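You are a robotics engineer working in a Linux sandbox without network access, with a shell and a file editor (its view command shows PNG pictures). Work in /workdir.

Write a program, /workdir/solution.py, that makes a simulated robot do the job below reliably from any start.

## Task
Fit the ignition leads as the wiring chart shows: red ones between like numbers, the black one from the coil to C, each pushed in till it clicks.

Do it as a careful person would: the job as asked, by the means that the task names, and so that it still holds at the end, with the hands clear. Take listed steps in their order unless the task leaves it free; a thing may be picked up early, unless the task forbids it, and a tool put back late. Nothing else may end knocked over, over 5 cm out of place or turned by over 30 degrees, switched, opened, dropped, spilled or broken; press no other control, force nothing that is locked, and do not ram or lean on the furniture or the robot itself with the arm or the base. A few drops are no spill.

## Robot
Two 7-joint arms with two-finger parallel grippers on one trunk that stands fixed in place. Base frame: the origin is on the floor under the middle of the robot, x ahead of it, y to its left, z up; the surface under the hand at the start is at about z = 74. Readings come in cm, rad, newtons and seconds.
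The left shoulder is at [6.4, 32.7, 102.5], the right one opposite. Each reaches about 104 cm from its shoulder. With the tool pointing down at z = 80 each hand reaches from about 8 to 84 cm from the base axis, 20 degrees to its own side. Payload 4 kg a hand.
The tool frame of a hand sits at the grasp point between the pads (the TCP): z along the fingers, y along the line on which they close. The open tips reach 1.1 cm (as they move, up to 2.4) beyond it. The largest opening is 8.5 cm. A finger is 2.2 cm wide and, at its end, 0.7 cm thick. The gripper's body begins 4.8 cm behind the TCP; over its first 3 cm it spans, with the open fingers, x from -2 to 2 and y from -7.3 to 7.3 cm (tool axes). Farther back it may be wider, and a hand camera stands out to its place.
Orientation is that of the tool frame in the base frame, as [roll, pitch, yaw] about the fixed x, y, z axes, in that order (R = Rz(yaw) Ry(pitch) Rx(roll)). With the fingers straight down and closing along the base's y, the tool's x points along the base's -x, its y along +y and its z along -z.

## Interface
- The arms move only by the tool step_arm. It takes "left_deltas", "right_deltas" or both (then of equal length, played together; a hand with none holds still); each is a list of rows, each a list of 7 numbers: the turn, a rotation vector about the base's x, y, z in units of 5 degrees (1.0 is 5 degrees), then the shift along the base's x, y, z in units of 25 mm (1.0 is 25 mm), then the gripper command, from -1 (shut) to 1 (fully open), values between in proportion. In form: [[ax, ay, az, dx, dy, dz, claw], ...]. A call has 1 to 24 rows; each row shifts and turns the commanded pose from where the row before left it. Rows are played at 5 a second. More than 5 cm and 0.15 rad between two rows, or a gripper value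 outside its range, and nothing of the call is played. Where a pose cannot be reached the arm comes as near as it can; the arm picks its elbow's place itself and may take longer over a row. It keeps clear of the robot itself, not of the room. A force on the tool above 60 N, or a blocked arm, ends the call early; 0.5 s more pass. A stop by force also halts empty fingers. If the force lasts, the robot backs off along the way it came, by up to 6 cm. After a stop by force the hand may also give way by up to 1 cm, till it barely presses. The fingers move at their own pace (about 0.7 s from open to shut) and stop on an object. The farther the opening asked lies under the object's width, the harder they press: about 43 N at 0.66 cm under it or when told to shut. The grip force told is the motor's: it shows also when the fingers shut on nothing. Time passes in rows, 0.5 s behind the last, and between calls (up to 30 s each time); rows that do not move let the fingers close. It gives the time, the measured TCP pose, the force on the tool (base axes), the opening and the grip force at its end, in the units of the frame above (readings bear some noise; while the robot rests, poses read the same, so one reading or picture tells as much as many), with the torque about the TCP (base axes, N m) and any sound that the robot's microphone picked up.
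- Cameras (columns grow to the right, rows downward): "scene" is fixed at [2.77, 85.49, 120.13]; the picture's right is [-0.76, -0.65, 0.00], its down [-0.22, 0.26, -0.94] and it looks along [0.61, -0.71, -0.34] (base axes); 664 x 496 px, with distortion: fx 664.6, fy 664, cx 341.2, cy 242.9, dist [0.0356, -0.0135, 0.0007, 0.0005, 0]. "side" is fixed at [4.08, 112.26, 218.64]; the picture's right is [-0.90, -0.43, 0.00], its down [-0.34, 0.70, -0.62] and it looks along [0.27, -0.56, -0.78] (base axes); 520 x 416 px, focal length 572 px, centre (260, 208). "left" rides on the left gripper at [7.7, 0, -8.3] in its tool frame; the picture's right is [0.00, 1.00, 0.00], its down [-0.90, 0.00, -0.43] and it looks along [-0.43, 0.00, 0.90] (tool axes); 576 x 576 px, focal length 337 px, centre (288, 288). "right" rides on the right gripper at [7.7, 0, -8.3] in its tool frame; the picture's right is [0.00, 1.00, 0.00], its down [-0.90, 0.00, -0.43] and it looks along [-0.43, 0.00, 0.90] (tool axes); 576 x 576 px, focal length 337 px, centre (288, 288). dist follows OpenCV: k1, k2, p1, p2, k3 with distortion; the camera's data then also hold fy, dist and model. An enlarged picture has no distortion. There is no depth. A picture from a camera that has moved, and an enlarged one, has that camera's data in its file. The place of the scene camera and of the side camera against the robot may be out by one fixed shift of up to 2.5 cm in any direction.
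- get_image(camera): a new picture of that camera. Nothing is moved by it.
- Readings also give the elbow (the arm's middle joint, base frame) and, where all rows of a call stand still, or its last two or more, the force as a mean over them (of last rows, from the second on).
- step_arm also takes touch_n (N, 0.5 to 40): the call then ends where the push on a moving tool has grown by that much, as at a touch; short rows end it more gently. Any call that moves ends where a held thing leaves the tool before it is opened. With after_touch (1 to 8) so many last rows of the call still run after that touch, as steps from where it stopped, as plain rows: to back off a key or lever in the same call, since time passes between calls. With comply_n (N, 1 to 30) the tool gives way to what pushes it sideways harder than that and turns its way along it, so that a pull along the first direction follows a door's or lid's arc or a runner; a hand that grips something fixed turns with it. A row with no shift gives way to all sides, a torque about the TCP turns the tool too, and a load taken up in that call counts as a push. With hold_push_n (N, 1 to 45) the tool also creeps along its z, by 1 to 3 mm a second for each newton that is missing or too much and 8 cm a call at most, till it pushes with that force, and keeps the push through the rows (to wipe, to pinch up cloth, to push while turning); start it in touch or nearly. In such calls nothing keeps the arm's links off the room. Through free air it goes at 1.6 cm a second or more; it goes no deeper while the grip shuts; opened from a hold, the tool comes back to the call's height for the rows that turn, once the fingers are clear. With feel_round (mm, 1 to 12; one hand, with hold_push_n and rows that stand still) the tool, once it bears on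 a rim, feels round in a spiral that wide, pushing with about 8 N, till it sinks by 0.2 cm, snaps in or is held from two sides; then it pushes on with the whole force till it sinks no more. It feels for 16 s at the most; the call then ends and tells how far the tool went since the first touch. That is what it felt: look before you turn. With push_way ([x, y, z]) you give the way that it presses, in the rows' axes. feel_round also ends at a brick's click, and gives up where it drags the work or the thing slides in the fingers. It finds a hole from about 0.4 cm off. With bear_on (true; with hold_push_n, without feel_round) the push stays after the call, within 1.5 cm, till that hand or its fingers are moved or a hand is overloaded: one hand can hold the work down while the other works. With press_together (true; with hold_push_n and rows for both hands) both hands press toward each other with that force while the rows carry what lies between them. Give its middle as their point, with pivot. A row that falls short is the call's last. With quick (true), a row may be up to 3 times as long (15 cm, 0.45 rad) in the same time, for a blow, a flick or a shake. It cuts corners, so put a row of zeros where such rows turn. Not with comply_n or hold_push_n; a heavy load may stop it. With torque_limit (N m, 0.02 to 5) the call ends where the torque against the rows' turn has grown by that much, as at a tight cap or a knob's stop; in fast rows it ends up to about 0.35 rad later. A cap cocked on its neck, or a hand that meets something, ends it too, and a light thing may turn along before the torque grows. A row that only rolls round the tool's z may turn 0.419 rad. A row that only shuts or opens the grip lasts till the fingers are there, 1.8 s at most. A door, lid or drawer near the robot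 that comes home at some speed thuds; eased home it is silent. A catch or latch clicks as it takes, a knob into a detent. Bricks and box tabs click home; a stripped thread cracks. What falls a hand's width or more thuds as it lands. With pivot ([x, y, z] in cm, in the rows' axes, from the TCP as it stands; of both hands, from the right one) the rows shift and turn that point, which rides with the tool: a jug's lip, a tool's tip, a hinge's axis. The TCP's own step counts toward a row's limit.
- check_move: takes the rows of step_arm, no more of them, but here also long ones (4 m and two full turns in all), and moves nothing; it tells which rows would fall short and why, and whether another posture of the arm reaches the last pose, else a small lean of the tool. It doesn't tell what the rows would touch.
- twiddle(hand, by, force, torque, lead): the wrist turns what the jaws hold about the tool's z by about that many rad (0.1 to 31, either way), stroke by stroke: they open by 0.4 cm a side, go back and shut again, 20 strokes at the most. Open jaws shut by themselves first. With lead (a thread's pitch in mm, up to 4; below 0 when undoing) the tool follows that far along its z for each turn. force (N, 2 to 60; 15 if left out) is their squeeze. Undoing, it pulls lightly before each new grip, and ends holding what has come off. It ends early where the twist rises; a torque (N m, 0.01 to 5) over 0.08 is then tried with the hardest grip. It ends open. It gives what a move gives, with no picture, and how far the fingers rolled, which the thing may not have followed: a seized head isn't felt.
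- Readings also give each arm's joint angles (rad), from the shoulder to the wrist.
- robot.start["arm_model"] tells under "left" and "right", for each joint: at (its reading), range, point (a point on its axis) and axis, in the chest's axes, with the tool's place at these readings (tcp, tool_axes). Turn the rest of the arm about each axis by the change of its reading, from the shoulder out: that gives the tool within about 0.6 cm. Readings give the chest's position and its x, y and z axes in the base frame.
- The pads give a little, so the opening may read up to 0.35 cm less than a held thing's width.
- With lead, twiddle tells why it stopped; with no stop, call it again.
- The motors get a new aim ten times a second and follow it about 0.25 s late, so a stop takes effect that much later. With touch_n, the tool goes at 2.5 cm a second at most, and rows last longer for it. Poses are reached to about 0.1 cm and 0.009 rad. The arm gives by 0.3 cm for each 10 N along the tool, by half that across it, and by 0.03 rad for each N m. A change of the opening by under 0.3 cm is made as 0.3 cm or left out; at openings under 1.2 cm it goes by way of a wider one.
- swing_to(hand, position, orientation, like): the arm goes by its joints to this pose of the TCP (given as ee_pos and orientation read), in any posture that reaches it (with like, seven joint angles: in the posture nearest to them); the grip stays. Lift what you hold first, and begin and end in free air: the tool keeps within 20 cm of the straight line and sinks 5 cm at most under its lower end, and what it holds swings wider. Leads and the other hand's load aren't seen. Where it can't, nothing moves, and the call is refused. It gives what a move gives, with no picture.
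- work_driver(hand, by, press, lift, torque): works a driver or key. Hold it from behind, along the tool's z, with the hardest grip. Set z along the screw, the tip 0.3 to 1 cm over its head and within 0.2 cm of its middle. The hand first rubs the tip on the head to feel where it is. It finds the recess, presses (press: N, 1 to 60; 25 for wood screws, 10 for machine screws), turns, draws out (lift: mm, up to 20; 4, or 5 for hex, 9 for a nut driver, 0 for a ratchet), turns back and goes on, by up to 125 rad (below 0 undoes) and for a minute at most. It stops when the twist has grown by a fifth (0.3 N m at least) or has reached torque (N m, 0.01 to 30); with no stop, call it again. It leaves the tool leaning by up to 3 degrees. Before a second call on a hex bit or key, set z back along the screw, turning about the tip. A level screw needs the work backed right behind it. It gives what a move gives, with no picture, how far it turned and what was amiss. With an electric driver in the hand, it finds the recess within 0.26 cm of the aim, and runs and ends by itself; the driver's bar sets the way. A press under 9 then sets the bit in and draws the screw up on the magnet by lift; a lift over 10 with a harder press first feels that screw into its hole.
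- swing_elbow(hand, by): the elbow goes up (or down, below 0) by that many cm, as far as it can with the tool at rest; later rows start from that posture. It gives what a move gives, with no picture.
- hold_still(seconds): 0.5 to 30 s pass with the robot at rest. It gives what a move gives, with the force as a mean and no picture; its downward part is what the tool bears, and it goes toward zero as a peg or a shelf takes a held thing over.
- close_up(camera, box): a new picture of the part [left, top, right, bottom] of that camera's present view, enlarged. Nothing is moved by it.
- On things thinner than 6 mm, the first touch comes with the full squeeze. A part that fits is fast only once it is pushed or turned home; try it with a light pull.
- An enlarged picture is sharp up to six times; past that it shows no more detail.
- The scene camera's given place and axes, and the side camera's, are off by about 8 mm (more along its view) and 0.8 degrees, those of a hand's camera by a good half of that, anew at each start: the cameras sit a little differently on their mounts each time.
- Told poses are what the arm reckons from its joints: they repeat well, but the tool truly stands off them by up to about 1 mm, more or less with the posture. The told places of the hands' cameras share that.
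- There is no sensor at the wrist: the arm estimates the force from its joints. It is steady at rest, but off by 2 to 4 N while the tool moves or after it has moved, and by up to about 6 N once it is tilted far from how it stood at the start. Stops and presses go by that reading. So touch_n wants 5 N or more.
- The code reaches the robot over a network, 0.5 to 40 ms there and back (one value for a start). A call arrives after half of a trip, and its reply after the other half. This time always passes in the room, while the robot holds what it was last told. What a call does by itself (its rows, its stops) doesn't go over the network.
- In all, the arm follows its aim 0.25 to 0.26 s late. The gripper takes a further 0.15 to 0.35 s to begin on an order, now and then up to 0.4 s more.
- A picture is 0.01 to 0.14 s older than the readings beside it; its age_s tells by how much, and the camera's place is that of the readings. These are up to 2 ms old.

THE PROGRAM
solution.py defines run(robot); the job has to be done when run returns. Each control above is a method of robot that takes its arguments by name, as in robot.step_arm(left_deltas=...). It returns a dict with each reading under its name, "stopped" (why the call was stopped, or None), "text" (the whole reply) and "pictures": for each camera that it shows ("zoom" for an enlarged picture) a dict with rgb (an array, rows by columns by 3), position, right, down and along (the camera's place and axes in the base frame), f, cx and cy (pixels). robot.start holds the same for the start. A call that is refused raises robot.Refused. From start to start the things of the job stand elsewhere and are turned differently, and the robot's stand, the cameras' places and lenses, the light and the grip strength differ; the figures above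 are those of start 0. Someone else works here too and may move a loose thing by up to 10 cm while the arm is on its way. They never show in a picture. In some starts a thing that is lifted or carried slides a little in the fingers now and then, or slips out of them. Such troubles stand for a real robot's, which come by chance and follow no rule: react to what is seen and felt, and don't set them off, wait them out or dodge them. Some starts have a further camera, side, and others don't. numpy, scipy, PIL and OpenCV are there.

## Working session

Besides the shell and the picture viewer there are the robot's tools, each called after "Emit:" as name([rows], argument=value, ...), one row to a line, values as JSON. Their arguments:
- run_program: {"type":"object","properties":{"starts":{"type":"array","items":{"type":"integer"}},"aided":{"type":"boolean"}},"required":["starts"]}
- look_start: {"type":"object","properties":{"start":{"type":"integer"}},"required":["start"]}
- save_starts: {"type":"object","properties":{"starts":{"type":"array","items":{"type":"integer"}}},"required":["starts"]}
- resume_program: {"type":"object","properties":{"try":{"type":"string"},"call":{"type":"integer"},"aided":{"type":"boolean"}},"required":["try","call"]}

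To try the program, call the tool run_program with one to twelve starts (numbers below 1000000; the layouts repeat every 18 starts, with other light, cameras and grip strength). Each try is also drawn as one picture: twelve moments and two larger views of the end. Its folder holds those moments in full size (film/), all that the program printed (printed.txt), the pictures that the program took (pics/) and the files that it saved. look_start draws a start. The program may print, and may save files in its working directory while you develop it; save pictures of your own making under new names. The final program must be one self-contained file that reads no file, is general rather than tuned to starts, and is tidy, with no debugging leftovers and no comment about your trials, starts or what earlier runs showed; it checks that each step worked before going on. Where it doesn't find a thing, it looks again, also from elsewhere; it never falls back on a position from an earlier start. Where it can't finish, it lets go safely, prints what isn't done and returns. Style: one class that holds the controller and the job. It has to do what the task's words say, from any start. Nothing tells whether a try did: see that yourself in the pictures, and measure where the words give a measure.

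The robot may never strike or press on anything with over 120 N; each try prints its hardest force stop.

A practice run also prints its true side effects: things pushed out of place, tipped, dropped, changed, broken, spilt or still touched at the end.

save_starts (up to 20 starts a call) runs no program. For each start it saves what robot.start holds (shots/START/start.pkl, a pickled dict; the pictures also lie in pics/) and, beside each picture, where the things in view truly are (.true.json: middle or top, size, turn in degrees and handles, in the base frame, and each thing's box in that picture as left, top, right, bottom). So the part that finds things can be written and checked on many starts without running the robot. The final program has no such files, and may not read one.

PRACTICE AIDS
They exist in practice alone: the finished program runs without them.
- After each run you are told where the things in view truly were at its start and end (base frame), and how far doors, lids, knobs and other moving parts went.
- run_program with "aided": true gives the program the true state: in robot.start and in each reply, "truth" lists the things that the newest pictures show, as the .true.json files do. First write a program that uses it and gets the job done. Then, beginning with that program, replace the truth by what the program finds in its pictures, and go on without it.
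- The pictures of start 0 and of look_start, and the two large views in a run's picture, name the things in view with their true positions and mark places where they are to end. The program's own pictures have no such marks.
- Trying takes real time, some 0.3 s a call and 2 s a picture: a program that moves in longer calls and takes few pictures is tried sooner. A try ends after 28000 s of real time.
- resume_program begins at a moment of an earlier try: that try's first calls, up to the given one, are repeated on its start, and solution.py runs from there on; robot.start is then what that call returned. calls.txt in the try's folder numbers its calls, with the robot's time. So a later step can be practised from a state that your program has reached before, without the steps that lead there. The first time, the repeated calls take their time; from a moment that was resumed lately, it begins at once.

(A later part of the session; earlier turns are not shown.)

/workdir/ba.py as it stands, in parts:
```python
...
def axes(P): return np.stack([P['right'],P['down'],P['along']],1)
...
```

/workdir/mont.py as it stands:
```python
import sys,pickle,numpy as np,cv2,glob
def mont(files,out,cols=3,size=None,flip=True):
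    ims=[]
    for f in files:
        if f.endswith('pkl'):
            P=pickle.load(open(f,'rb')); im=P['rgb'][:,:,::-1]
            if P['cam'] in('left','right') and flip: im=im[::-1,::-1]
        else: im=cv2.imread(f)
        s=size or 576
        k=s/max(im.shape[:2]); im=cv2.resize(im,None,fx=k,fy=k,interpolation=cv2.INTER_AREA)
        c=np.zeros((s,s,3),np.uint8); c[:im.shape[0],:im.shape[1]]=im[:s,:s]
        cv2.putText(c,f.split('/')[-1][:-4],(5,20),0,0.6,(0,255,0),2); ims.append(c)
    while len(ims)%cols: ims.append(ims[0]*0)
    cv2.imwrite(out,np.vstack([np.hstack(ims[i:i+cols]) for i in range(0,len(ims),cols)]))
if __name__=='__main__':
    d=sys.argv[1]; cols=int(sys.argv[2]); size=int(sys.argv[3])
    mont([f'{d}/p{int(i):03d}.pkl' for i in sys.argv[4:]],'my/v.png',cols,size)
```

Emit:
run_program(starts=[0,1,2,3,4,5,6,7,8], aided=true)

```text
start 0: the program ran to its end; ended at 37 s after 20 calls; force stops 0; side effects: none; picture: runs/007_start0/film.png
truly, at the start (base frame, cm): coil lead middle [59.3, 51.1, 74.4]; short black lead boot middle [68.5, 56.6, 74.8], turned -90.0 degrees; short black lead boot middle [68.5, 45.4, 74.8], turned -90.0 degrees; plug lead middle [46.7, 24.2, 74.4]; short red lead boot middle [57.5, 31.2, 74.8], turned -82.0 degrees; long red lead boot middle [58.7, 20.0, 74.8], turned -82.0 degrees; plug lead middle [46.2, 9.7, 74.4]; short red lead boot middle [57.9, 15.0, 74.8], turned -90.0 degrees; long red lead boot middle [57.4, 3.8, 74.8], turned -90.0 degrees; plug lead middle [36.6, -0.3, 74.6]; short red lead boot middle [47.2, 7.6, 74.9], turned -75.0 degrees; long red lead boot middle [48.6, -4.1, 74.8], turned -79.0 degrees; plug lead middle [34.9, -19.0, 74.3]; short red lead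 boot middle [47.2, -15.2, 74.8], turned -98.0 degrees; long red lead boot middle [45.3, -26.3, 74.8], turned -98.0 degrees
truly, at the end (base frame, cm): coil lead middle [59.3, 51.1, 74.4]; short black lead boot middle [68.5, 56.6, 74.8], turned -90.0 degrees; short black lead boot middle [68.5, 45.4, 74.8], turned -90.0 degrees; plug lead middle [46.7, 24.2, 74.4]; short red lead boot middle [57.5, 31.2, 74.8], turned -82.0 degrees; long red lead boot middle [58.7, 20.0, 74.8], turned -82.0 degrees; plug lead middle [46.2, 9.7, 74.4]; short red lead boot middle [57.9, 15.0, 74.8], turned -90.0 degrees; long red lead boot middle [57.4, 3.8, 74.8], turned -90.0 degrees; plug lead middle [36.6, -0.3, 74.6]; short red lead boot middle [47.2, 7.6, 74.9], turned -75.0 degrees; long red lead boot middle [48.6, -4.1, 74.8], turned -79.0 degrees; plug lead middle [34.9, -19.0, 74.3]; short red lead boot middle [47.2, -15.2, 74.8], turned -98.0 degrees; long red lead boot middle [45.3, -26.3, 74.8], turned -98.0 degrees

start 1: the program ran to its end; ended at 36 s after 20 calls; force stops 0; side effects: none; picture: runs/007_start1/film.png
truly, at the start (base frame, cm): coil lead middle [27.3, 27.0, 74.4]; short black lead boot middle [37.1, 31.5, 74.8], turned -97.0 degrees; short black lead boot middle [35.8, 20.4, 74.8], turned -97.0 degrees; plug lead middle [26.5, 20.9, 74.6]; short red lead boot middle [38.1, 26.3, 74.8], turned -89.0 degrees; long red lead boot middle [37.9, 15.7, 74.8], turned -88.0 degrees; plug lead middle [28.0, 8.3, 74.4]; short red lead boot middle [40.9, 9.7, 74.8], turned -108.0 degrees; long red lead boot middle [36.9, -0.8, 74.8], turned -108.0 degrees; plug lead middle [28.3, -8.9, 74.4]; short red lead boot middle [41.0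, -6.7, 74.8], turned -105.0 degrees; long red lead boot middle [37.8, -17.4, 74.8], turned -104.0 degrees; plug lead middle [41.7, -33.1, 74.4]; short red lead boot middle [52.8, -26.6, 74.8], turned -84.0 degrees; long red lead boot middle [53.6, -37.8, 74.8], turned -84.0 degrees; wiring chart middle [79.6, -1.8, 87.3], turned -90.0 degrees
truly, at the end (base frame, cm): coil lead middle [27.3, 27.0, 74.4]; short black lead boot middle [37.1, 31.5, 74.8], turned -97.0 degrees; short black lead boot middle [35.8, 20.4, 74.8], turned -97.0 degrees; plug lead middle [26.5, 20.9, 74.6]; short red lead boot middle [38.1, 26.3, 74.8], turned -89.0 degrees; long red lead boot middle [37.9, 15.7, 74.8], turned -88.0 degrees; plug lead middle [28.0, 8.3, 74.4]; short red lead boot middle [40.9, 9.7, 74.8], turned -108.0 degrees; long red lead boot middle [36.9, -0.8, 74.8], turned -108.0 degrees; plug lead middle [28.3, -8.9, 74.4]; short red lead boot middle [41.0, -6.7, 74.8], turned -105.0 degrees; long red lead boot middle [37.8, -17.4, 74.8], turned -104.0 degrees; plug lead middle [41.7, -33.1, 74.4]; short red lead boot middle [52.8, -26.6, 74.8], turned -84.0 degrees; long red lead boot middle [53.6, -37.8, 74.8], turned -84.0 degrees

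start 2: the program ran to its end; ended at 38 s after 20 calls; force stops 0; side effects: none; picture: runs/007_start2/film.png
truly, at the start (base frame, cm): coil lead middle [29.4, 31.7, 74.4]; short black lead boot middle [40.2, 31.9, 74.8], turned -120.0 degrees; short black lead boot middle [34.6, 22.2, 74.8], turned -120.0 degrees; plug lead middle [31.5, 0.5, 74.4]; short red lead boot middle [42.7, 6.9, 74.8], turned -85.0 degrees; long red lead boot middle [43.3, -4.3, 74.8], turned -85.0 degrees; plug lead middle [34.2, -2.6, 74.6]; short red lead boot middle [46.5, 1.5, 74.8], turned -95.0 degrees; long red lead boot middle [44.6, -9.6, 74.8], turned -95.0 degrees; plug lead middle [32.3, -15.9, 74.4]; short red lead boot middle [45.1, -17.8, 74.8], turned -123.0 degrees; long red lead boot middle [38.5, -27.0, 74.8], turned -123.0 degrees; plug lead middle [41.9, -42.9, 74.4]; short red lead boot middle [51.1, -33.8, 74.8], turned -70.0 degrees; long red lead boot middle [54.5, -44.4, 74.8], turned -70.0 degrees
truly, at the end (base frame, cm): coil lead middle [29.4, 31.7, 74.4]; short black lead boot middle [40.2, 31.9, 74.8], turned -120.0 degrees; short black lead boot middle [34.6, 22.2, 74.8], turned -120.0 degrees; plug lead middle [31.5, 0.5, 74.4]; short red lead boot middle [42.7, 6.9, 74.8], turned -85.0 degrees; long red lead boot middle [43.3, -4.3, 74.8], turned -85.0 degrees; plug lead middle [34.2, -2.6, 74.6]; short red lead boot middle [46.5, 1.5, 74.8], turned -95.0 degrees; long red lead boot middle [44.6, -9.6, 74.8], turned -95.0 degrees; plug lead middle [32.3, -15.9, 74.4]; short red lead boot middle [45.1, -17.8, 74.8], turned -123.0 degrees; long red lead boot middle [38.5, -27.0, 74.8], turned -123.0 degrees; plug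 lead middle [41.9, -42.9, 74.4]; short red lead boot middle [51.1, -33.8, 74.8], turned -70.0 degrees; long red lead boot middle [54.5, -44.4, 74.8], turned -70.0 degrees

start 3: the program ran to its end; ended at 35 s after 20 calls; force stops 0; side effects: none; picture: runs/007_start3/film.png
truly, at the start (base frame, cm): coil lead middle [52.3, 34.7, 74.4]; short black lead boot middle [63.1, 35.2, 74.8], turned -118.0 degrees; short black lead boot middle [57.8, 25.3, 74.8], turned -118.0 degrees; plug lead middle [40.4, 13.2, 74.6]; short red lead boot middle [53.0, 16.7, 74.8], turned -99.0 degrees; long red lead boot middle [50.2, 4.7, 74.9], turned -102.0 degrees; plug lead middle [46.9, 5.4, 74.4]; short red lead boot middle [59.7, 7.3, 74.8], turned -106.0 degrees; long red lead boot middle [56.1, -3.4, 74.8], turned -106.0 degrees; plug lead middle [45.5, -19.3, 74.4]; short red lead boot middle [58.1, -16.6, 74.8], turned -103.0 degrees; long red lead boot middle [55.2, -27.4, 74.8], turned -103.0 degrees; plug lead middle [50.3, -41.8, 74.4]; short red lead boot middle [60.5, -33.9, 74.8], turned -77.0 degrees; long red lead boot middle [62.6, -45.0, 74.8], turned -77.0 degrees
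truly, at the end (base frame, cm): coil lead middle [52.3, 34.7, 74.4]; short black lead boot middle [63.1, 35.2, 74.8], turned -118.0 degrees; short black lead boot middle [57.8, 25.3, 74.8], turned -118.0 degrees; plug lead middle [40.4, 13.2, 74.6]; short red lead boot middle [53.0, 16.7, 74.8], turned -99.0 degrees; long red lead boot middle [50.2, 4.7, 74.9], turned -102.0 degrees; plug lead middle [46.9, 5.4, 74.4]; short red lead boot middle [59.7, 7.3, 74.8], turned -106.0 degrees; long red lead boot middle [56.1, -3.4, 74.8], turned -106.0 degrees; plug lead middle [45.5, -19.3, 74.4]; short red lead boot middle [58.1, -16.6, 74.8], turned -103.0 degrees; long red lead boot middle [55.2, -27.4, 74.8], turned -103.0 degrees; plug lead middle [50.3, -41.8, 74.4]; short red lead boot middle [60.5, -33.9, 74.8], turned -77.0 degrees; long red lead boot middle [62.6, -45.0, 74.8], turned -77.0 degrees

start 4: the program ran to its end; ended at 39 s after 20 calls; force stops 0; side effects: none; picture: runs/007_start4/film.png
truly, at the start (base frame, cm): coil lead middle [33.8, 37.6, 74.4]; short black lead boot middle [42.6, 43.8, 74.8], turned -86.0 degrees; short black lead boot middle [43.3, 32.6, 74.8], turned -86.0 degrees; plug lead middle [26.4, 6.9, 74.5]; short red lead boot middle [34.7, 16.6, 74.8], turned -63.0 degrees; long red lead boot middle [38.0, 8.7, 74.9], turned -51.0 degrees; plug lead middle [37.2, 7.5, 74.4]; short red lead boot middle [49.9, 9.4, 74.8], turned -107.0 degrees; long red lead boot middle [46.4, -1.3, 74.8], turned -105.0 degrees; plug lead middle [37.4, -13.2, 74.4]; short red lead boot middle [49.0, -7.6, 74.8], turned -89.0 degrees; long red lead boot middle [48.8, -18.8, 74.8], turned -89.0 degrees; plug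 lead middle [41.0, -28.2, 74.4]; short red lead boot middle [53.9, -27.2, 74.8], turned -110.0 degrees; long red lead boot middle [49.6, -37.5, 74.8], turned -110.0 degrees
truly, at the end (base frame, cm): coil lead middle [33.8, 37.6, 74.4]; short black lead boot middle [42.6, 43.8, 74.8], turned -86.0 degrees; short black lead boot middle [43.3, 32.6, 74.8], turned -86.0 degrees; plug lead middle [26.4, 6.9, 74.5]; short red lead boot middle [34.7, 16.6, 74.8], turned -63.0 degrees; long red lead boot middle [38.0, 8.7, 74.9], turned -51.0 degrees; plug lead middle [37.2, 7.5, 74.4]; short red lead boot middle [49.9, 9.4, 74.8], turned -107.0 degrees; long red lead boot middle [46.4, -1.3, 74.8], turned -105.0 degrees; plug lead middle [37.4, -13.2, 74.4]; short red lead boot middle [49.0, -7.6, 74.8], turned -89.0 degrees; long red lead boot middle [48.8, -18.8, 74.8], turned -89.0 degrees; plug lead middle [41.0, -28.2, 74.4]; short red lead boot middle [53.9, -27.2, 74.8], turned -110.0 degrees; long red lead boot middle [49.6, -37.5, 74.8], turned -110.0 degrees

start 5: the program ran to its end; ended at 34 s after 20 calls; force stops 0; side effects: none; picture: runs/007_start5/film.png
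truly, at the start (base frame, cm): coil lead middle [27.1, 25.6, 74.4]; short black lead boot middle [34.7, 33.3, 74.8], turned -76.0 degrees; short black lead boot middle [37.5, 22.5, 74.8], turned -75.0 degrees; plug lead middle [32.0, 4.3, 74.4]; short red lead boot middle [38.9, 15.1, 74.8], turned -56.0 degrees; long red lead boot middle [43.6, 7.2, 74.8], turned -47.0 degrees; plug lead middle [36.3, 5.4, 74.6]; short red lead boot middle [47.7, 10.8, 74.8], turned -89.0 degrees; long red lead boot middle [47.9, 0.4, 74.9], turned -86.0 degrees; plug lead middle [35.2, -11.7, 74.4]; short red lead boot middle [46.7, -5.9, 74.8], turned -88.0 degrees; long red lead boot middle [46.7, -17.1, 74.8], turned -88.0 degrees; plug lead middle [40.8, -37.3, 74.4]; short red lead boot middle [50.0, -28.2, 74.8], turned -70.0 degrees; long red lead boot middle [53.4, -38.9, 74.8], turned -70.0 degrees
truly, at the end (base frame, cm): coil lead middle [27.1, 25.6, 74.4]; short black lead boot middle [34.7, 33.3, 74.8], turned -76.0 degrees; short black lead boot middle [37.5, 22.5, 74.8], turned -75.0 degrees; plug lead middle [32.0, 4.3, 74.4]; short red lead boot middle [38.9, 15.1, 74.8], turned -56.0 degrees; long red lead boot middle [43.6, 7.2, 74.8], turned -47.0 degrees; plug lead middle [36.3, 5.4, 74.6]; short red lead boot middle [47.7, 10.8, 74.8], turned -89.0 degrees; long red lead boot middle [47.9, 0.4, 74.9], turned -86.0 degrees; plug lead middle [35.2, -11.7, 74.4]; short red lead boot middle [46.7, -5.9, 74.8], turned -88.0 degrees; long red lead boot middle [46.7, -17.1, 74.8], turned -88.0 degrees; plug lead middle [40.8, -37.3, 74.4]; short red lead boot middle [50.0, -28.2, 74.8], turned -70.0 degrees; long red lead boot middle [53.4, -38.9, 74.8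], turned -70.0 degrees

start 6: the program ran to its end; ended at 37 s after 20 calls; force stops 0; side effects: none; picture: runs/007_start6/film.png
truly, at the start (base frame, cm): coil lead middle [46.1, 27.7, 74.4]; short black lead boot middle [56.9, 26.7, 74.8], turned -126.0 degrees; short black lead boot middle [50.3, 17.7, 74.8], turned -126.0 degrees; plug lead middle [40.2, 7.7, 74.4]; short red lead boot middle [52.6, 11.0, 74.8], turned -100.0 degrees; long red lead boot middle [50.3, 0.0, 74.8], turned -100.0 degrees; plug lead middle [48.1, -9.3, 74.4]; short red lead boot middle [60.0, -4.4, 74.8], turned -93.0 degrees; long red lead boot middle [59.1, -15.6, 74.8], turned -92.0 degrees; plug lead middle [41.7, -12.8, 74.6]; short red lead boot middle [54.3, -12.0, 74.8], turned -109.0 degrees; long red lead boot middle [50.9, -21.1, 74.8], turned -106.0 degrees; plug lead middle [42.1, -27.0, 74.4]; short red lead boot middle [54.6, -29.9, 74.8], turned -127.0 degrees; long red lead boot middle [47.5, -38.5, 74.8], turned -127.0 degrees
truly, at the end (base frame, cm): coil lead middle [46.1, 27.7, 74.4]; short black lead boot middle [56.9, 26.7, 74.8], turned -126.0 degrees; short black lead boot middle [50.3, 17.7, 74.8], turned -126.0 degrees; plug lead middle [40.2, 7.7, 74.4]; short red lead boot middle [52.6, 11.0, 74.8], turned -100.0 degrees; long red lead boot middle [50.3, 0.0, 74.8], turned -100.0 degrees; plug lead middle [48.1, -9.3, 74.4]; short red lead boot middle [60.0, -4.4, 74.8], turned -93.0 degrees; long red lead boot middle [59.1, -15.6, 74.8], turned -92.0 degrees; plug lead middle [41.7, -12.8, 74.6]; short red lead boot middle [54.3, -12.0, 74.8], turned -109.0 degrees; long red lead boot middle [50.9, -21.1,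 74.8], turned -106.0 degrees; plug lead middle [42.1, -27.0, 74.4]; short red lead boot middle [54.6, -29.9, 74.8], turned -127.0 degrees; long red lead boot middle [47.5, -38.5, 74.8], turned -127.0 degrees

start 7: the program ran to its end; ended at 37 s after 20 calls; force stops 0; side effects: none; picture: runs/007_start7/film.png
truly, at the start (base frame, cm): coil lead middle [47.8, 26.2, 74.4]; short black lead boot middle [56.0, 33.2, 74.8], turned -81.0 degrees; short black lead boot middle [57.8, 22.1, 74.8], turned -81.0 degrees; plug lead middle [40.1, 8.8, 74.4]; short red lead boot middle [51.1, 15.5, 74.8], turned -83.0 degrees; long red lead boot middle [52.0, 4.4, 74.8], turned -83.0 degrees; plug lead middle [48.5, 6.0, 74.6]; short red lead boot middle [60.6, 10.4, 74.8], turned -94.0 degrees; long red lead boot middle [59.4, -0.6, 74.8], turned -94.0 degrees; plug lead middle [40.3, -14.6, 74.6]; short red lead boot middle [50.0, -6.5, 74.8], turned -75.0 degrees; long red lead boot middle [52.8, -16.8, 74.8], turned -73.0 degrees; plug lead middle [47.3, -18.2, 74.4]; short red lead boot middle [58.8, -12.5, 74.8], turned -88.0 degrees; long red lead boot middle [58.8, -23.7, 74.8], turned -88.0 degrees
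truly, at the end (base frame, cm): coil lead middle [47.8, 26.2, 74.4]; short black lead boot middle [56.0, 33.2, 74.8], turned -81.0 degrees; short black lead boot middle [57.8, 22.1, 74.8], turned -81.0 degrees; plug lead middle [40.1, 8.8, 74.4]; short red lead boot middle [51.1, 15.5, 74.8], turned -83.0 degrees; long red lead boot middle [52.0, 4.4, 74.8], turned -83.0 degrees; plug lead middle [48.5, 6.0, 74.6]; short red lead boot middle [60.6, 10.4, 74.8], turned -94.0 degrees; long red lead boot middle [59.4, -0.6, 74.8], turned -94.0 degrees; plug lead middle [40.3, -14.6, 74.6]; short red lead boot middle [50.0, -6.5, 74.8], turned -75.0 degrees; long red lead boot middle [52.8, -16.8, 74.8], turned -73.0 degrees; plug lead middle [47.3, -18.2, 74.4]; short red lead boot middle [58.8, -12.5, 74.8], turned -88.0 degrees; long red lead boot middle [58.8, -23.7, 74.8], turned -88.0 degrees

start 8: the program ran to its end; ended at 37 s after 20 calls; force stops 0; side effects: none; picture: runs/007_start8/film.png
truly, at the start (base frame, cm): coil lead middle [45.4, 46.1, 74.4]; short black lead boot middle [56.2, 46.9, 74.8], turned -117.0 degrees; short black lead boot middle [51.2, 36.9, 74.8], turned -117.0 degrees; plug lead middle [34.9, 29.7, 74.4]; short red lead boot middle [47.7, 30.2, 74.8], turned -112.0 degrees; long red lead boot middle [43.1, 20.0, 74.8], turned -112.0 degrees; plug lead middle [40.8, 15.4, 74.7]; short red lead boot middle [52.0, 20.4, 74.8], turned -87.0 degrees; long red lead boot middle [52.1, 9.2, 74.8], turned -87.0 degrees; plug lead middle [43.0, -6.4, 74.4]; short red lead boot middle [54.7, -0.9, 74.8], turned -89.0 degrees; long red lead boot middle [54.3, -12.1, 74.8], turned -89.0 degrees; plug lead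 middle [45.0, -26.4, 74.4]; short red lead boot middle [54.5, -17.7, 74.8], turned -72.0 degrees; long red lead boot middle [57.5, -28.5, 74.8], turned -72.0 degrees
truly, at the end (base frame, cm): coil lead middle [45.4, 46.1, 74.4]; short black lead boot middle [56.2, 46.9, 74.8], turned -117.0 degrees; short black lead boot middle [51.2, 36.9, 74.8], turned -117.0 degrees; plug lead middle [34.9, 29.7, 74.4]; short red lead boot middle [47.7, 30.2, 74.8], turned -112.0 degrees; long red lead boot middle [43.1, 20.0, 74.8], turned -112.0 degrees; plug lead middle [40.8, 15.4, 74.7]; short red lead boot middle [52.0, 20.4, 74.8], turned -87.0 degrees; long red lead boot middle [52.1, 9.2, 74.8], turned -87.0 degrees; plug lead middle [43.0, -6.4, 74.4]; short red lead boot middle [54.7, -0.9, 74.8], turned -89.0 degrees; long red lead boot middle [54.3, -12.1, 74.8], turned -89.0 degrees; plug lead middle [45.0, -26.4, 74.4]; short red lead boot middle [54.5, -17.7, 74.8], turned -72.0 degrees; long red lead boot middle [57.5, -28.5, 74.8], turned -72.0 degrees
```

```bash
cd /workdir; grep -h "STOP\|reach" runs/007_start*/log.txt | cut -c1-250; python3 - <<'E'
from mont import *
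fs=[f'runs/007_start{s}/p{i:03d}.pkl' for s,ii in((2,(4,5,3,8,9,10)),(5,(1,5,7,8,9,11))) for i in ii]
mont(fs,'my/v.png',4,450)
E
```

```text
(no output)
```

View /workdir/my/v.png

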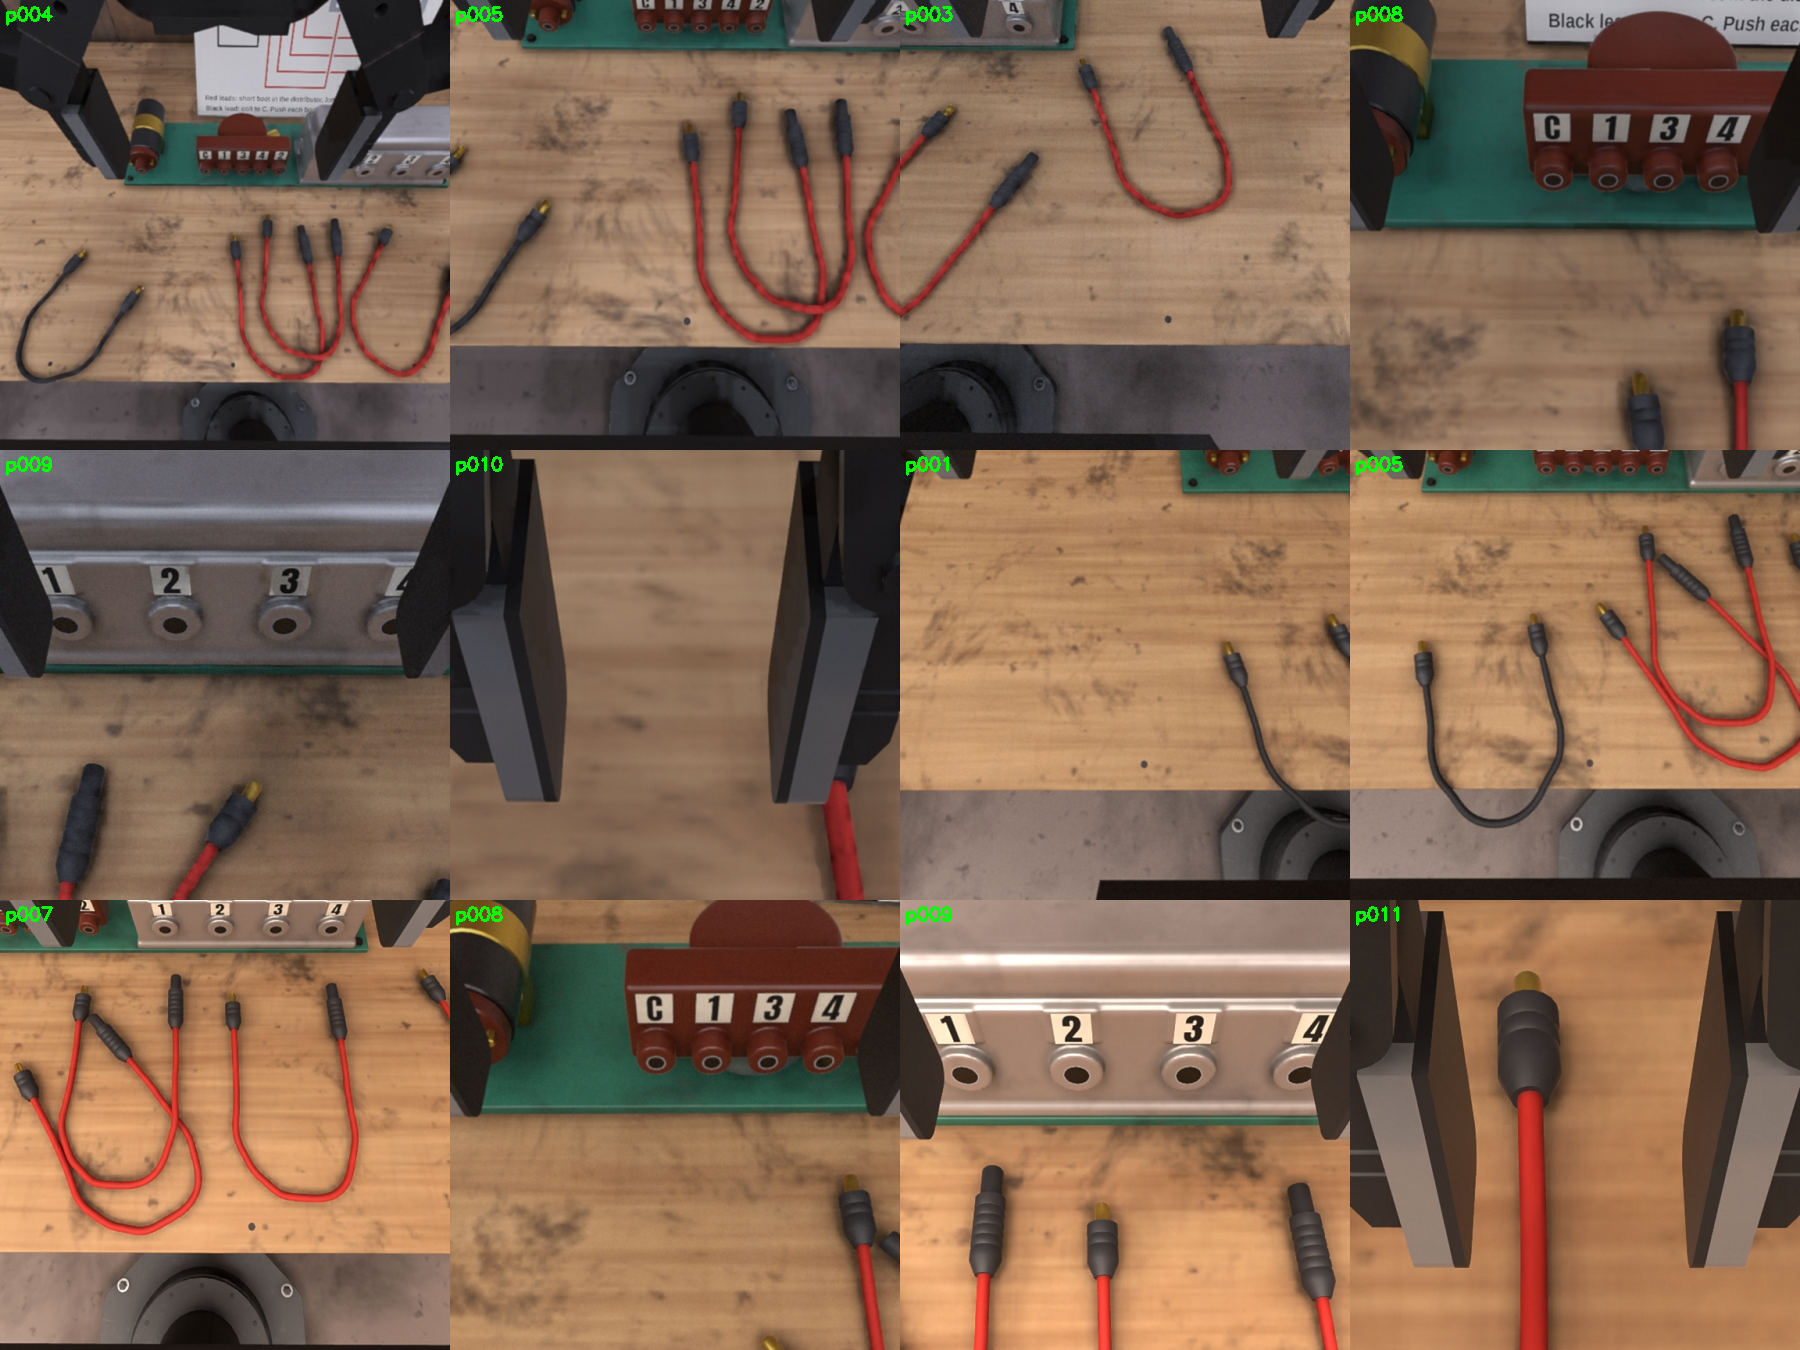

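```bash
cd /workdir
cat > vis.py <<'E'
import cv2, numpy as np
from scipy.ndimage import map_coordinates
from scipy.optimize import least_squares
from scipy.spatial.transform import Rotation as Rot
from collections import namedtuple
View=namedtuple('View','rgb eye axes f centre')
def unit(v):
    return v/np.linalg.norm(v,axis=-1,keepdims=True)
def project(v,X):
    c=(X-v.eye)@v.axes
    return c[...,:2]/np.maximum(c[...,2:],1e-3)*v.f+v.centre
def sample(img,uv,outside=0.):
    sh=uv.shape[:-1]; uv=uv.reshape(-1,2)
    if img.ndim==2: return map_coordinates(img,[uv[:,1],uv[:,0]],order=1,cval=outside).reshape(sh)
    return np.stack([sample(img[...,k],uv,outside) for k in range(img.shape[2])],-1).reshape(sh+(-1,))
def mk(P,cal=np.zeros(6)):
    A=Rot.from_matrix(np.stack([P['right'],P['down'],P['along']],1)).as_matrix()
    return shifted(View(P['rgb'].astype(np.float32),np.array(P['position']),A,P['f'],np.array([P['cx'],P['cy']])-.5),cal)
def shifted(v,cal):
    return v._replace(eye=v.eye+v.axes@cal[:3],axes=v.axes@Rot.from_rotvec(cal[3:]).as_matrix())
def pad_edges(w,zt=2.35,hx=1.1,H=3.75,dy=0):
    P=[];T=[];N=[]
    for s in(-1,1):
        y=s*(w/2+dy)
        for a,b,n,k in(([-hx,y,zt-H+.3],[-hx,y,zt-.5],[0,-s,0],16),([-hx+.4,y,zt],[hx-.3,y,zt],[0,-s,0],10),([hx,y+s*.15,zt],[hx,y+s*.5,zt],[0,0,1],5),([-hx,y+s*.05,zt-H],[-hx,y+s*.15,zt-H],[0,0,-1],3)):
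            a,b=np.array(a),np.array(b); P+=list(np.linspace(a,b,k)); T+=[unit(b-a)]*k; N+=[n]*k
    return np.array(P),np.array(T),np.array(N,float)
E
cat > t_pad.py <<'E'
from vis import *
import pickle
np.set_printoptions(precision=3,suppress=True,linewidth=200)
ims=[]
for s in range(9):
  for i in(10,11):
    P=pickle.load(open(f'runs/007_start{s}/p{i:03d}.pkl','rb')); h=P['cam']; st=P['st']; v=mk(P)
    p=np.array(st[h+'_ee_pos']);R=Rot.from_euler('xyz',st[h+'_orientation']).as_matrix()
    if s<3: print((v.eye-p)@R,(R.T@v.axes)[:,2],st[h+'_width'])
    X,T,N=pad_edges(st[h+'_width'])
    im=P['rgb'][:,:,::-1].copy()
    for q in project(v,p+X@R.T): cv2.circle(im,tuple(int(round(a)) for a in q),3,(0,255,0),-1)
    ims.append(cv2.resize(im[::-1,::-1],(320,320),interpolation=cv2.INTER_AREA))
cv2.imwrite('my/v.png',np.vstack([np.hstack(ims[i:i+6]) for i in range(0,18,6)]))
E
python3 t_pad.py
```

```text
[ 7.685  0.062 -8.257] [-0.43   0.001  0.903] 2.81
[ 7.68  -0.073 -8.3  ] [-0.43  -0.001  0.903] 2.84
[ 7.697  0.064 -8.285] [-0.431  0.001  0.902] 2.81
[ 7.663 -0.019 -8.265] [-0.431 -0.001  0.903] 2.81
[ 7.724  0.062 -8.296] [-0.429  0.001  0.903] 2.84
[ 7.659 -0.057 -8.268] [-0.43  -0.     0.903] 2.84
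```

View /workdir/my/v.png

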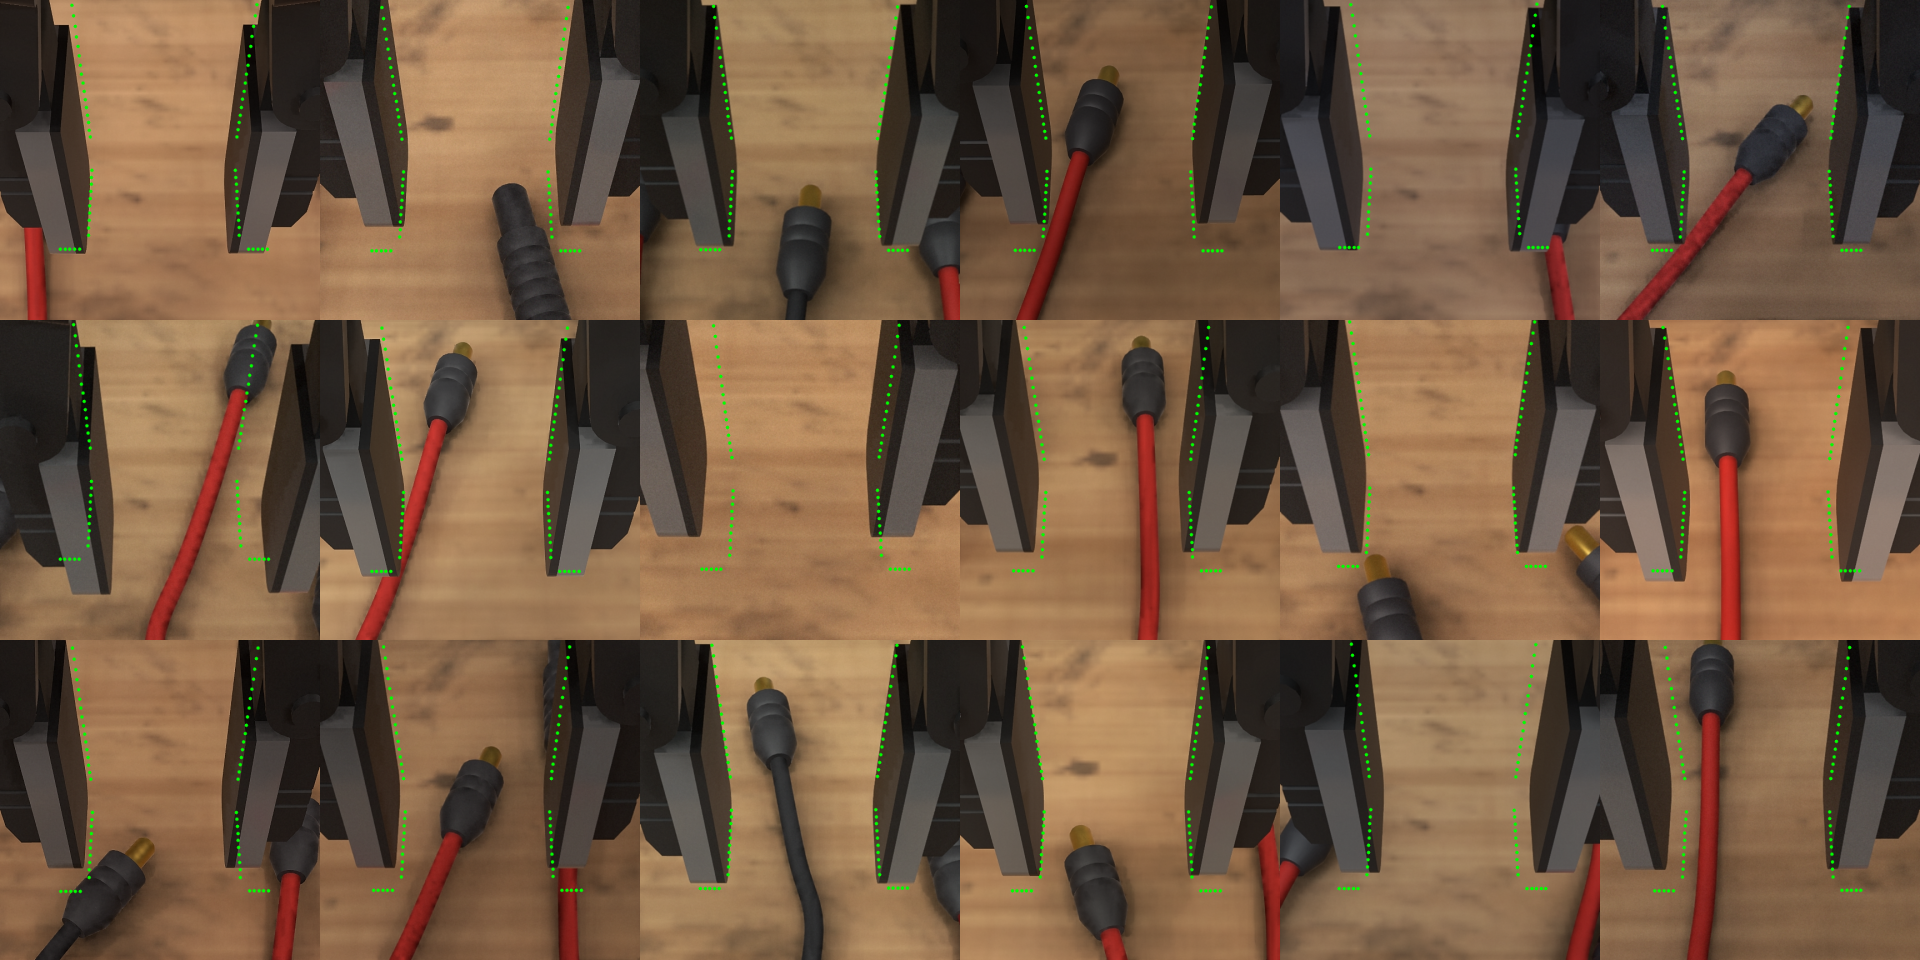

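```bash
cd /workdir; cat >> vis.py <<'E'
def edge_offsets(img,uv,normal,reach,sigma=1.0):
    """Signed distance along each normal to the strongest colour step, and the step's size."""
    t=np.arange(-reach-3,reach+3.01,.5)
    from scipy.ndimage import gaussian_filter1d
    prof=sample(img,uv[:,None]+t[:,None]*normal[:,None],np.nan)
    g=gaussian_filter1d(prof,2*sigma,axis=1,order=1,mode='nearest')
    g=np.nan_to_num(np.linalg.norm(g,axis=2) if g.ndim==3 else g)
    k=np.argmax(g[:,6:-6]*(1-.3*(t[6:-6]/reach)**2),1)+6; i=np.arange(len(k))
    a,b,c=g[i,k-1],g[i,k],g[i,k+1]
    return t[k]+.25*np.clip((a-c)/np.minimum(a-2*b+c,-1e-9),-1,1),b
def image_normals(v,X,T,N):
    uv=project(v,X); t=unit(project(v,X+.01*T)-uv); n=np.stack([-t[:,1],t[:,0]],1)
    return uv,n*np.sign(np.sum(n*(project(v,X+.01*N)-uv),1))[:,None]
def calibrate(views,X,T,N):
    v0=views[0]; uv,n=image_normals(v0,X,T,N)
    imgs=[np.log(v.rgb+25) for v in views]
    g=np.arange(-1.2,1.21,.06)
    G=np.stack(np.meshgrid(g,g,np.arange(-1,1.01,.125)),-1).reshape(-1,3)
    U=project(v0,X[None]-(G@v0.axes.T)[:,None]); d=v0.f/337*2
    br=sum(cv2.GaussianBlur(i.max(2),(0,0),d/2) for i in imgs)/len(imgs)
    sc=np.clip(sample(br,U+d*n)-sample(br,U-d*n),-.3,.4).mean(1)
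    cal=np.r_[G[np.argmax(sc)],0,0,0]
    for reach in(4,2,2):
        uv,n=image_normals(shifted(v0,cal),X,T,N)
        E=[edge_offsets(v.rgb,uv,n,reach) for v in views]
        def res(c):
            m=np.sum((project(shifted(v0,c),X)-uv)*n,1)
            return np.concatenate([(m-e)*np.minimum(1,s/6)/.3 for e,s in E]+[c[3:]/.004])
        r=least_squares(res,cal,loss='cauchy',x_scale=[1,1,1,.02,.02,.02]); cal=r.x
    return cal,np.median(abs(r.fun))*.3,sc.max()
E
cat > t_pad.py <<'E'
from vis import *
import pickle,ba
np.set_printoptions(precision=2,suppress=True,linewidth=200)
ims=[];cals={}
for s in range(9):
  S=pickle.load(open(f'shots/{s}/start.pkl','rb'))
  Ps=[pickle.load(open(f'runs/007_start{s}/p{i:03d}.pkl','rb')) for i in range(12)]
  for h in('left','right'):
    v=mk(S['pictures'][h]); p=np.array(S[h+'_ee_pos']);R=Rot.from_euler('xyz',S[h+'_orientation']).as_matrix()
    eye,ax=(v.eye-p)@R,R.T@v.axes
    loc=lambda P:mk(P)._replace(eye=eye,axes=ax)
    cal,e,sc=calibrate([loc(P) for P in Ps if P['cam']==h and P['tag']=='s1'],*pad_edges(8.53,1.1))
    P=[P for P in Ps if P['cam']==h and P['tag']=='pad'][0]
    cal2,e2,sc2=calibrate([shifted(loc(P),cal)],*pad_edges(P['st'][h+'_width'],2.35))
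    print(s,h[0],eye,cal[:3],np.degrees(cal[3:]),round(e,2),round(sc,2),'|',cal2[:3],np.degrees(cal2[3:]),round(e2,2),P['st'][h+'_width'])
    cals[s,h]=cal
pickle.dump(cals,open('my/cals.pkl','wb'))
E
python3 t_pad.py
```

```text
0 l [ 7.71  0.08 -8.28] [-0.15  0.17 -0.72] [-0.16  0.01  0.01] 0.12 0.37 | [-0.01  0.95 -0.4 ] [5.   0.07 0.02] 0.31 2.81
0 r [ 7.66 -0.05 -8.31] [ 0.09 -0.21  0.24] [0.19 0.11 0.44] 0.12 0.35 | [-0.14  0.6  -0.1 ] [ 3.66  0.63 -0.15] 0.17 2.84
1 l [ 7.73  0.06 -8.27] [ 0.17  0.24 -0.21] [ 0.39 -0.31  0.51] 0.13 0.34 | [-0.01  1.08 -0.45] [ 5.84  0.   -0.08] 0.44 2.81
1 r [ 7.68 -0.04 -8.28] [ 0.01 -0.31 -0.17] [0.04 0.38 0.23] 0.11 0.35 | [ 0.18  0.66 -0.22] [ 3.94 -0.77  0.26] 0.15 2.81
2 l [ 7.72  0.1  -8.26] [-0.16  0.14 -0.08] [-0.59 -0.2  -0.31] 0.2 0.33 | [-0.02  0.02 -0.09] [ 0.2   0.07 -0.02] 0.08 2.84
2 r [ 7.65 -0.07 -8.27] [-0.01  0.   -0.5 ] [-0.08  0.24 -0.24] 0.12 0.33 | [ 0.02 -0.02 -0.06] [-0.09 -0.08  0.03] 0.11 2.84
3 l [ 7.87  0.08 -8.23] [0.37 0.77 0.32] [-0.41  0.48  0.51] 0.16 0.34 | [-0.01  0.   -0.09] [ 0.11  0.07 -0.01] 0.07 2.85
3 r [ 7.64 -0.07 -8.29] [-0.15  0.15 -0.35] [-0.42  0.42  0.01] 0.14 0.37 | [ 0.01  0.87 -0.41] [ 4.69 -0.05  0.05] 0.46 2.82
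4 l [ 7.71  0.06 -8.25] [-0.24 -0.26  1.19] [-0.33 -0.43 -0.07] 0.14 0.25 | [ 0.01  0.09 -0.13] [ 1.52 -0.05 -0.04] 0.08 2.83
4 r [ 7.65 -0.04 -8.28] [-0.21 -0.23 -0.33] [-0.12  0.01 -0.04] 0.17 0.34 | [ 0.04 -0.03 -0.  ] [-0.17 -0.18  0.05] 0.08 2.81
5 l [ 7.71  0.1  -8.27] [-0.09 -0.02  0.34] [ 0.11 -0.03  0.09] 0.1 0.33 | [-0.05 -0.14  0.2 ] [ 0.12  0.23 -0.04] 0.1 2.81
5 r [ 7.69 -0.06 -8.28] [0.01 0.36 0.35] [-0.37  0.54 -0.16] 0.11 0.37 | [ 0.06  1.07 -0.32] [ 5.87 -0.22  0.13] 0.55 2.81
6 l [ 7.68  0.07 -8.28] [-0.21 -0.4  -1.02] [-0.12  0.07  0.15] 0.1 0.34 | [ 0.    1.16 -0.31] [ 5.78 -0.    0.  ] 0.37 2.83
6 r [ 7.65 -0.04 -8.29] [-0.14 -0.29 -0.12] [-0.03  0.1   0.04] 0.14 0.35 | [-0.08 -1.55  0.26] [-6.45  0.52  1.  ] 0.14 2.83
7 l [ 7.71  0.08 -8.29] [ 0.23  0.5  -0.4 ] [ 3.24 -1.36  0.08] 0.26 0.34 | [-0.29  0.54 -0.16] [ 2.11  1.48 -0.16] 0.53 2.83
7 r [ 7.65 -0.05 -8.31] [-0.11 -0.13 -0.35] [0.07 0.17 0.11] 0.14 0.35 | [ 0.09  0.93 -0.26] [ 5.01 -0.33  0.2 ] 0.49 2.83
8 l [ 7.72  0.1  -8.31] [ 0.18 -0.04  0.39] [-0.04  0.28 -0.01] 0.13 0.34 | [ 0.07  0.73 -0.28] [ 4.52 -0.39 -0.02] 0.09 2.81
8 r [ 7.67 -0.04 -8.27] [-0.27 -0.12  0.71] [-0.19  0.47  0.11] 0.14 0.35 | [ 0.07  1.09 -0.32] [ 6.37 -0.27  0.18] 0.49 2.81
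```

```bash
cd /workdir; python3 - <<'E'
s=open('vis.py').read()
s=s[:s.index('def calibrate')]+'''def soften(r):
    return np.sign(r)*np.sqrt(np.log1p(r*r))
def calibrate(views,X,T,N):
    v0=views[0]; uv,n=image_normals(v0,X,T,N)
    img=np.mean([v.rgb for v in views],0)
    g=np.arange(-1.3,1.31,.06)
    G=np.stack(np.meshgrid(g,g,np.arange(-1.5,1.51,.15)),-1).reshape(-1,3)
    U=project(v0,X[None]-(G@v0.axes.T)[:,None]); d=v0.f/337*1.5
    br=cv2.GaussianBlur(np.log(img[...,0]+40),(0,0),d/2)
    sc=np.clip(abs(sample(br,U+d*n)-sample(br,U-d*n)),0,.3).mean(1)
    cal=np.r_[G[np.argmax(sc)],0,0,0]
    for reach in(4,2,2):
        uv,n=image_normals(shifted(v0,cal),X,T,N)
        e,s=edge_offsets(img,uv,n,reach)
        def res(c):
            m=np.sum((project(shifted(v0,c),X)-uv)*n,1)
            return np.r_[soften((m-e)*np.minimum(1,s/4)/.4),c[3:]/.004]
        r=least_squares(res,cal,x_scale=[1,1,1,.02,.02,.02]); cal=r.x
    return cal,np.median(abs(r.fun))*.4,sc.max()
'''
s=s.replace("[0,-s,0],16)","[0,-s,0],12)").replace("[0,-s,0],10)","[0,-s,0],8)").replace("[0,0,1],5)","[0,0,1],6)").replace("[0,0,-1],3)","[0,0,-1],4)")
open('vis.py','w').write(s)
s=open('t_pad.py').read()
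s=s.replace("P['tag']=='s1']","P['tag']=='s1']+[loc(S['pictures'][h])]").replace("print(s,h[0],eye,","print(s,h[0],")
open('t_pad.py','w').write(s)
E
time python3 t_pad.py
```

```text
0 l [-0.17  0.18 -0.72] [-0.09  0.07 -0.05] 0.16 0.27 | [-0.03 -0.19 -0.2 ] [0.12 0.13 0.1 ] 0.23 2.81
0 r [ 0.09 -0.23  0.25] [0.07 0.12 0.42] 0.1 0.24 | [ 0.03 -0.17  0.06] [ 0.07 -0.06 -0.02] 0.11 2.84
1 l [ 0.11  0.2  -0.19] [ 0.16 -0.09  0.31] 0.23 0.24 | [-0.02 -0.19 -0.1 ] [0.21 0.03 0.05] 0.2 2.81
1 r [ 0.03 -0.32 -0.16] [-0.04  0.3   0.27] 0.11 0.25 | [-0.01  0.12 -0.4 ] [-0.02  0.01 -0.16] 0.07 2.81
2 l [-0.16  0.2  -0.1 ] [-0.27 -0.17 -0.32] 0.23 0.25 | [-0.01 -0.03 -0.08] [-0.02  0.03  0.  ] 0.07 2.84
2 r [ 0.02  0.01 -0.5 ] [-0.07  0.14 -0.2 ] 0.11 0.25 | [ 0.04 -0.06  0.  ] [-0.08 -0.09  0.27] 0.17 2.84
3 l [0.41 0.82 0.31] [-0.13  0.32  0.59] 0.19 0.23 | [-0.05 -0.01 -0.08] [ 0.01  0.21 -0.06] 0.09 2.85
3 r [-0.11  0.23 -0.37] [-0.02  0.26  0.06] 0.12 0.26 | [ 0.04 -0.15  0.09] [ 0.07 -0.1   0.29] 0.23 2.82
4 l [-0.27 -0.22  1.17] [-0.09 -0.29 -0.08] 0.19 0.24 | [ 0.03 -0.17  0.1 ] [ 0.05 -0.05 -0.01] 0.06 2.83
4 r [-0.21 -0.2  -0.34] [ 0.04  0.01 -0.06] 0.2 0.26 | [ 0.05 -0.13  0.04] [ 0.18 -0.09  0.07] 0.13 2.81
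5 l [-0.06  0.    0.32] [ 0.15 -0.07  0.24] 0.17 0.26 | [-0.03 -0.19 -0.02] [ 0.11  0.17 -0.13] 0.15 2.81
5 r [0.09 0.42 0.33] [-0.    0.21  0.02] 0.16 0.27 | [ 0.   -0.15  0.23] [-0.05  0.03  0.09] 0.2 2.81
6 l [-0.18 -0.38 -1.02] [-0.06 -0.03  0.21] 0.13 0.24 | [ 0.1  -0.18 -0.04] [ 0.07 -0.38 -0.04] 0.17 2.83
6 r [-0.17 -0.28 -0.12] [ 0.01  0.2  -0.05] 0.17 0.25 | [-0.13 -0.29 -0.93] [0.15 0.08 0.11] 0.2 2.83
7 l [-0.07  0.01 -0.33] [-0.23  0.14 -0.09] 0.17 0.25 | [ 0.02 -0.15  0.17] [0.16 0.04 0.1 ] 0.15 2.83
7 r [-0.09 -0.12 -0.35] [0.15 0.11 0.15] 0.13 0.25 | [ 0.07 -0.    0.01] [-0.03 -0.25  0.14] 0.09 2.83
8 l [ 0.19 -0.01  0.38] [0.1  0.23 0.02] 0.17 0.24 | [-0.03 -0.21 -0.13] [ 0.07  0.2  -0.1 ] 0.11 2.81
8 r [-0.26 -0.11  0.71] [-0.14  0.41  0.13] 0.16 0.25 | [ 0.06 -0.18  0.04] [ 0.12 -0.12  0.18] 0.1 2.81
real	0m8.829s
user	0m7.892s
sys	0m1.139s
```

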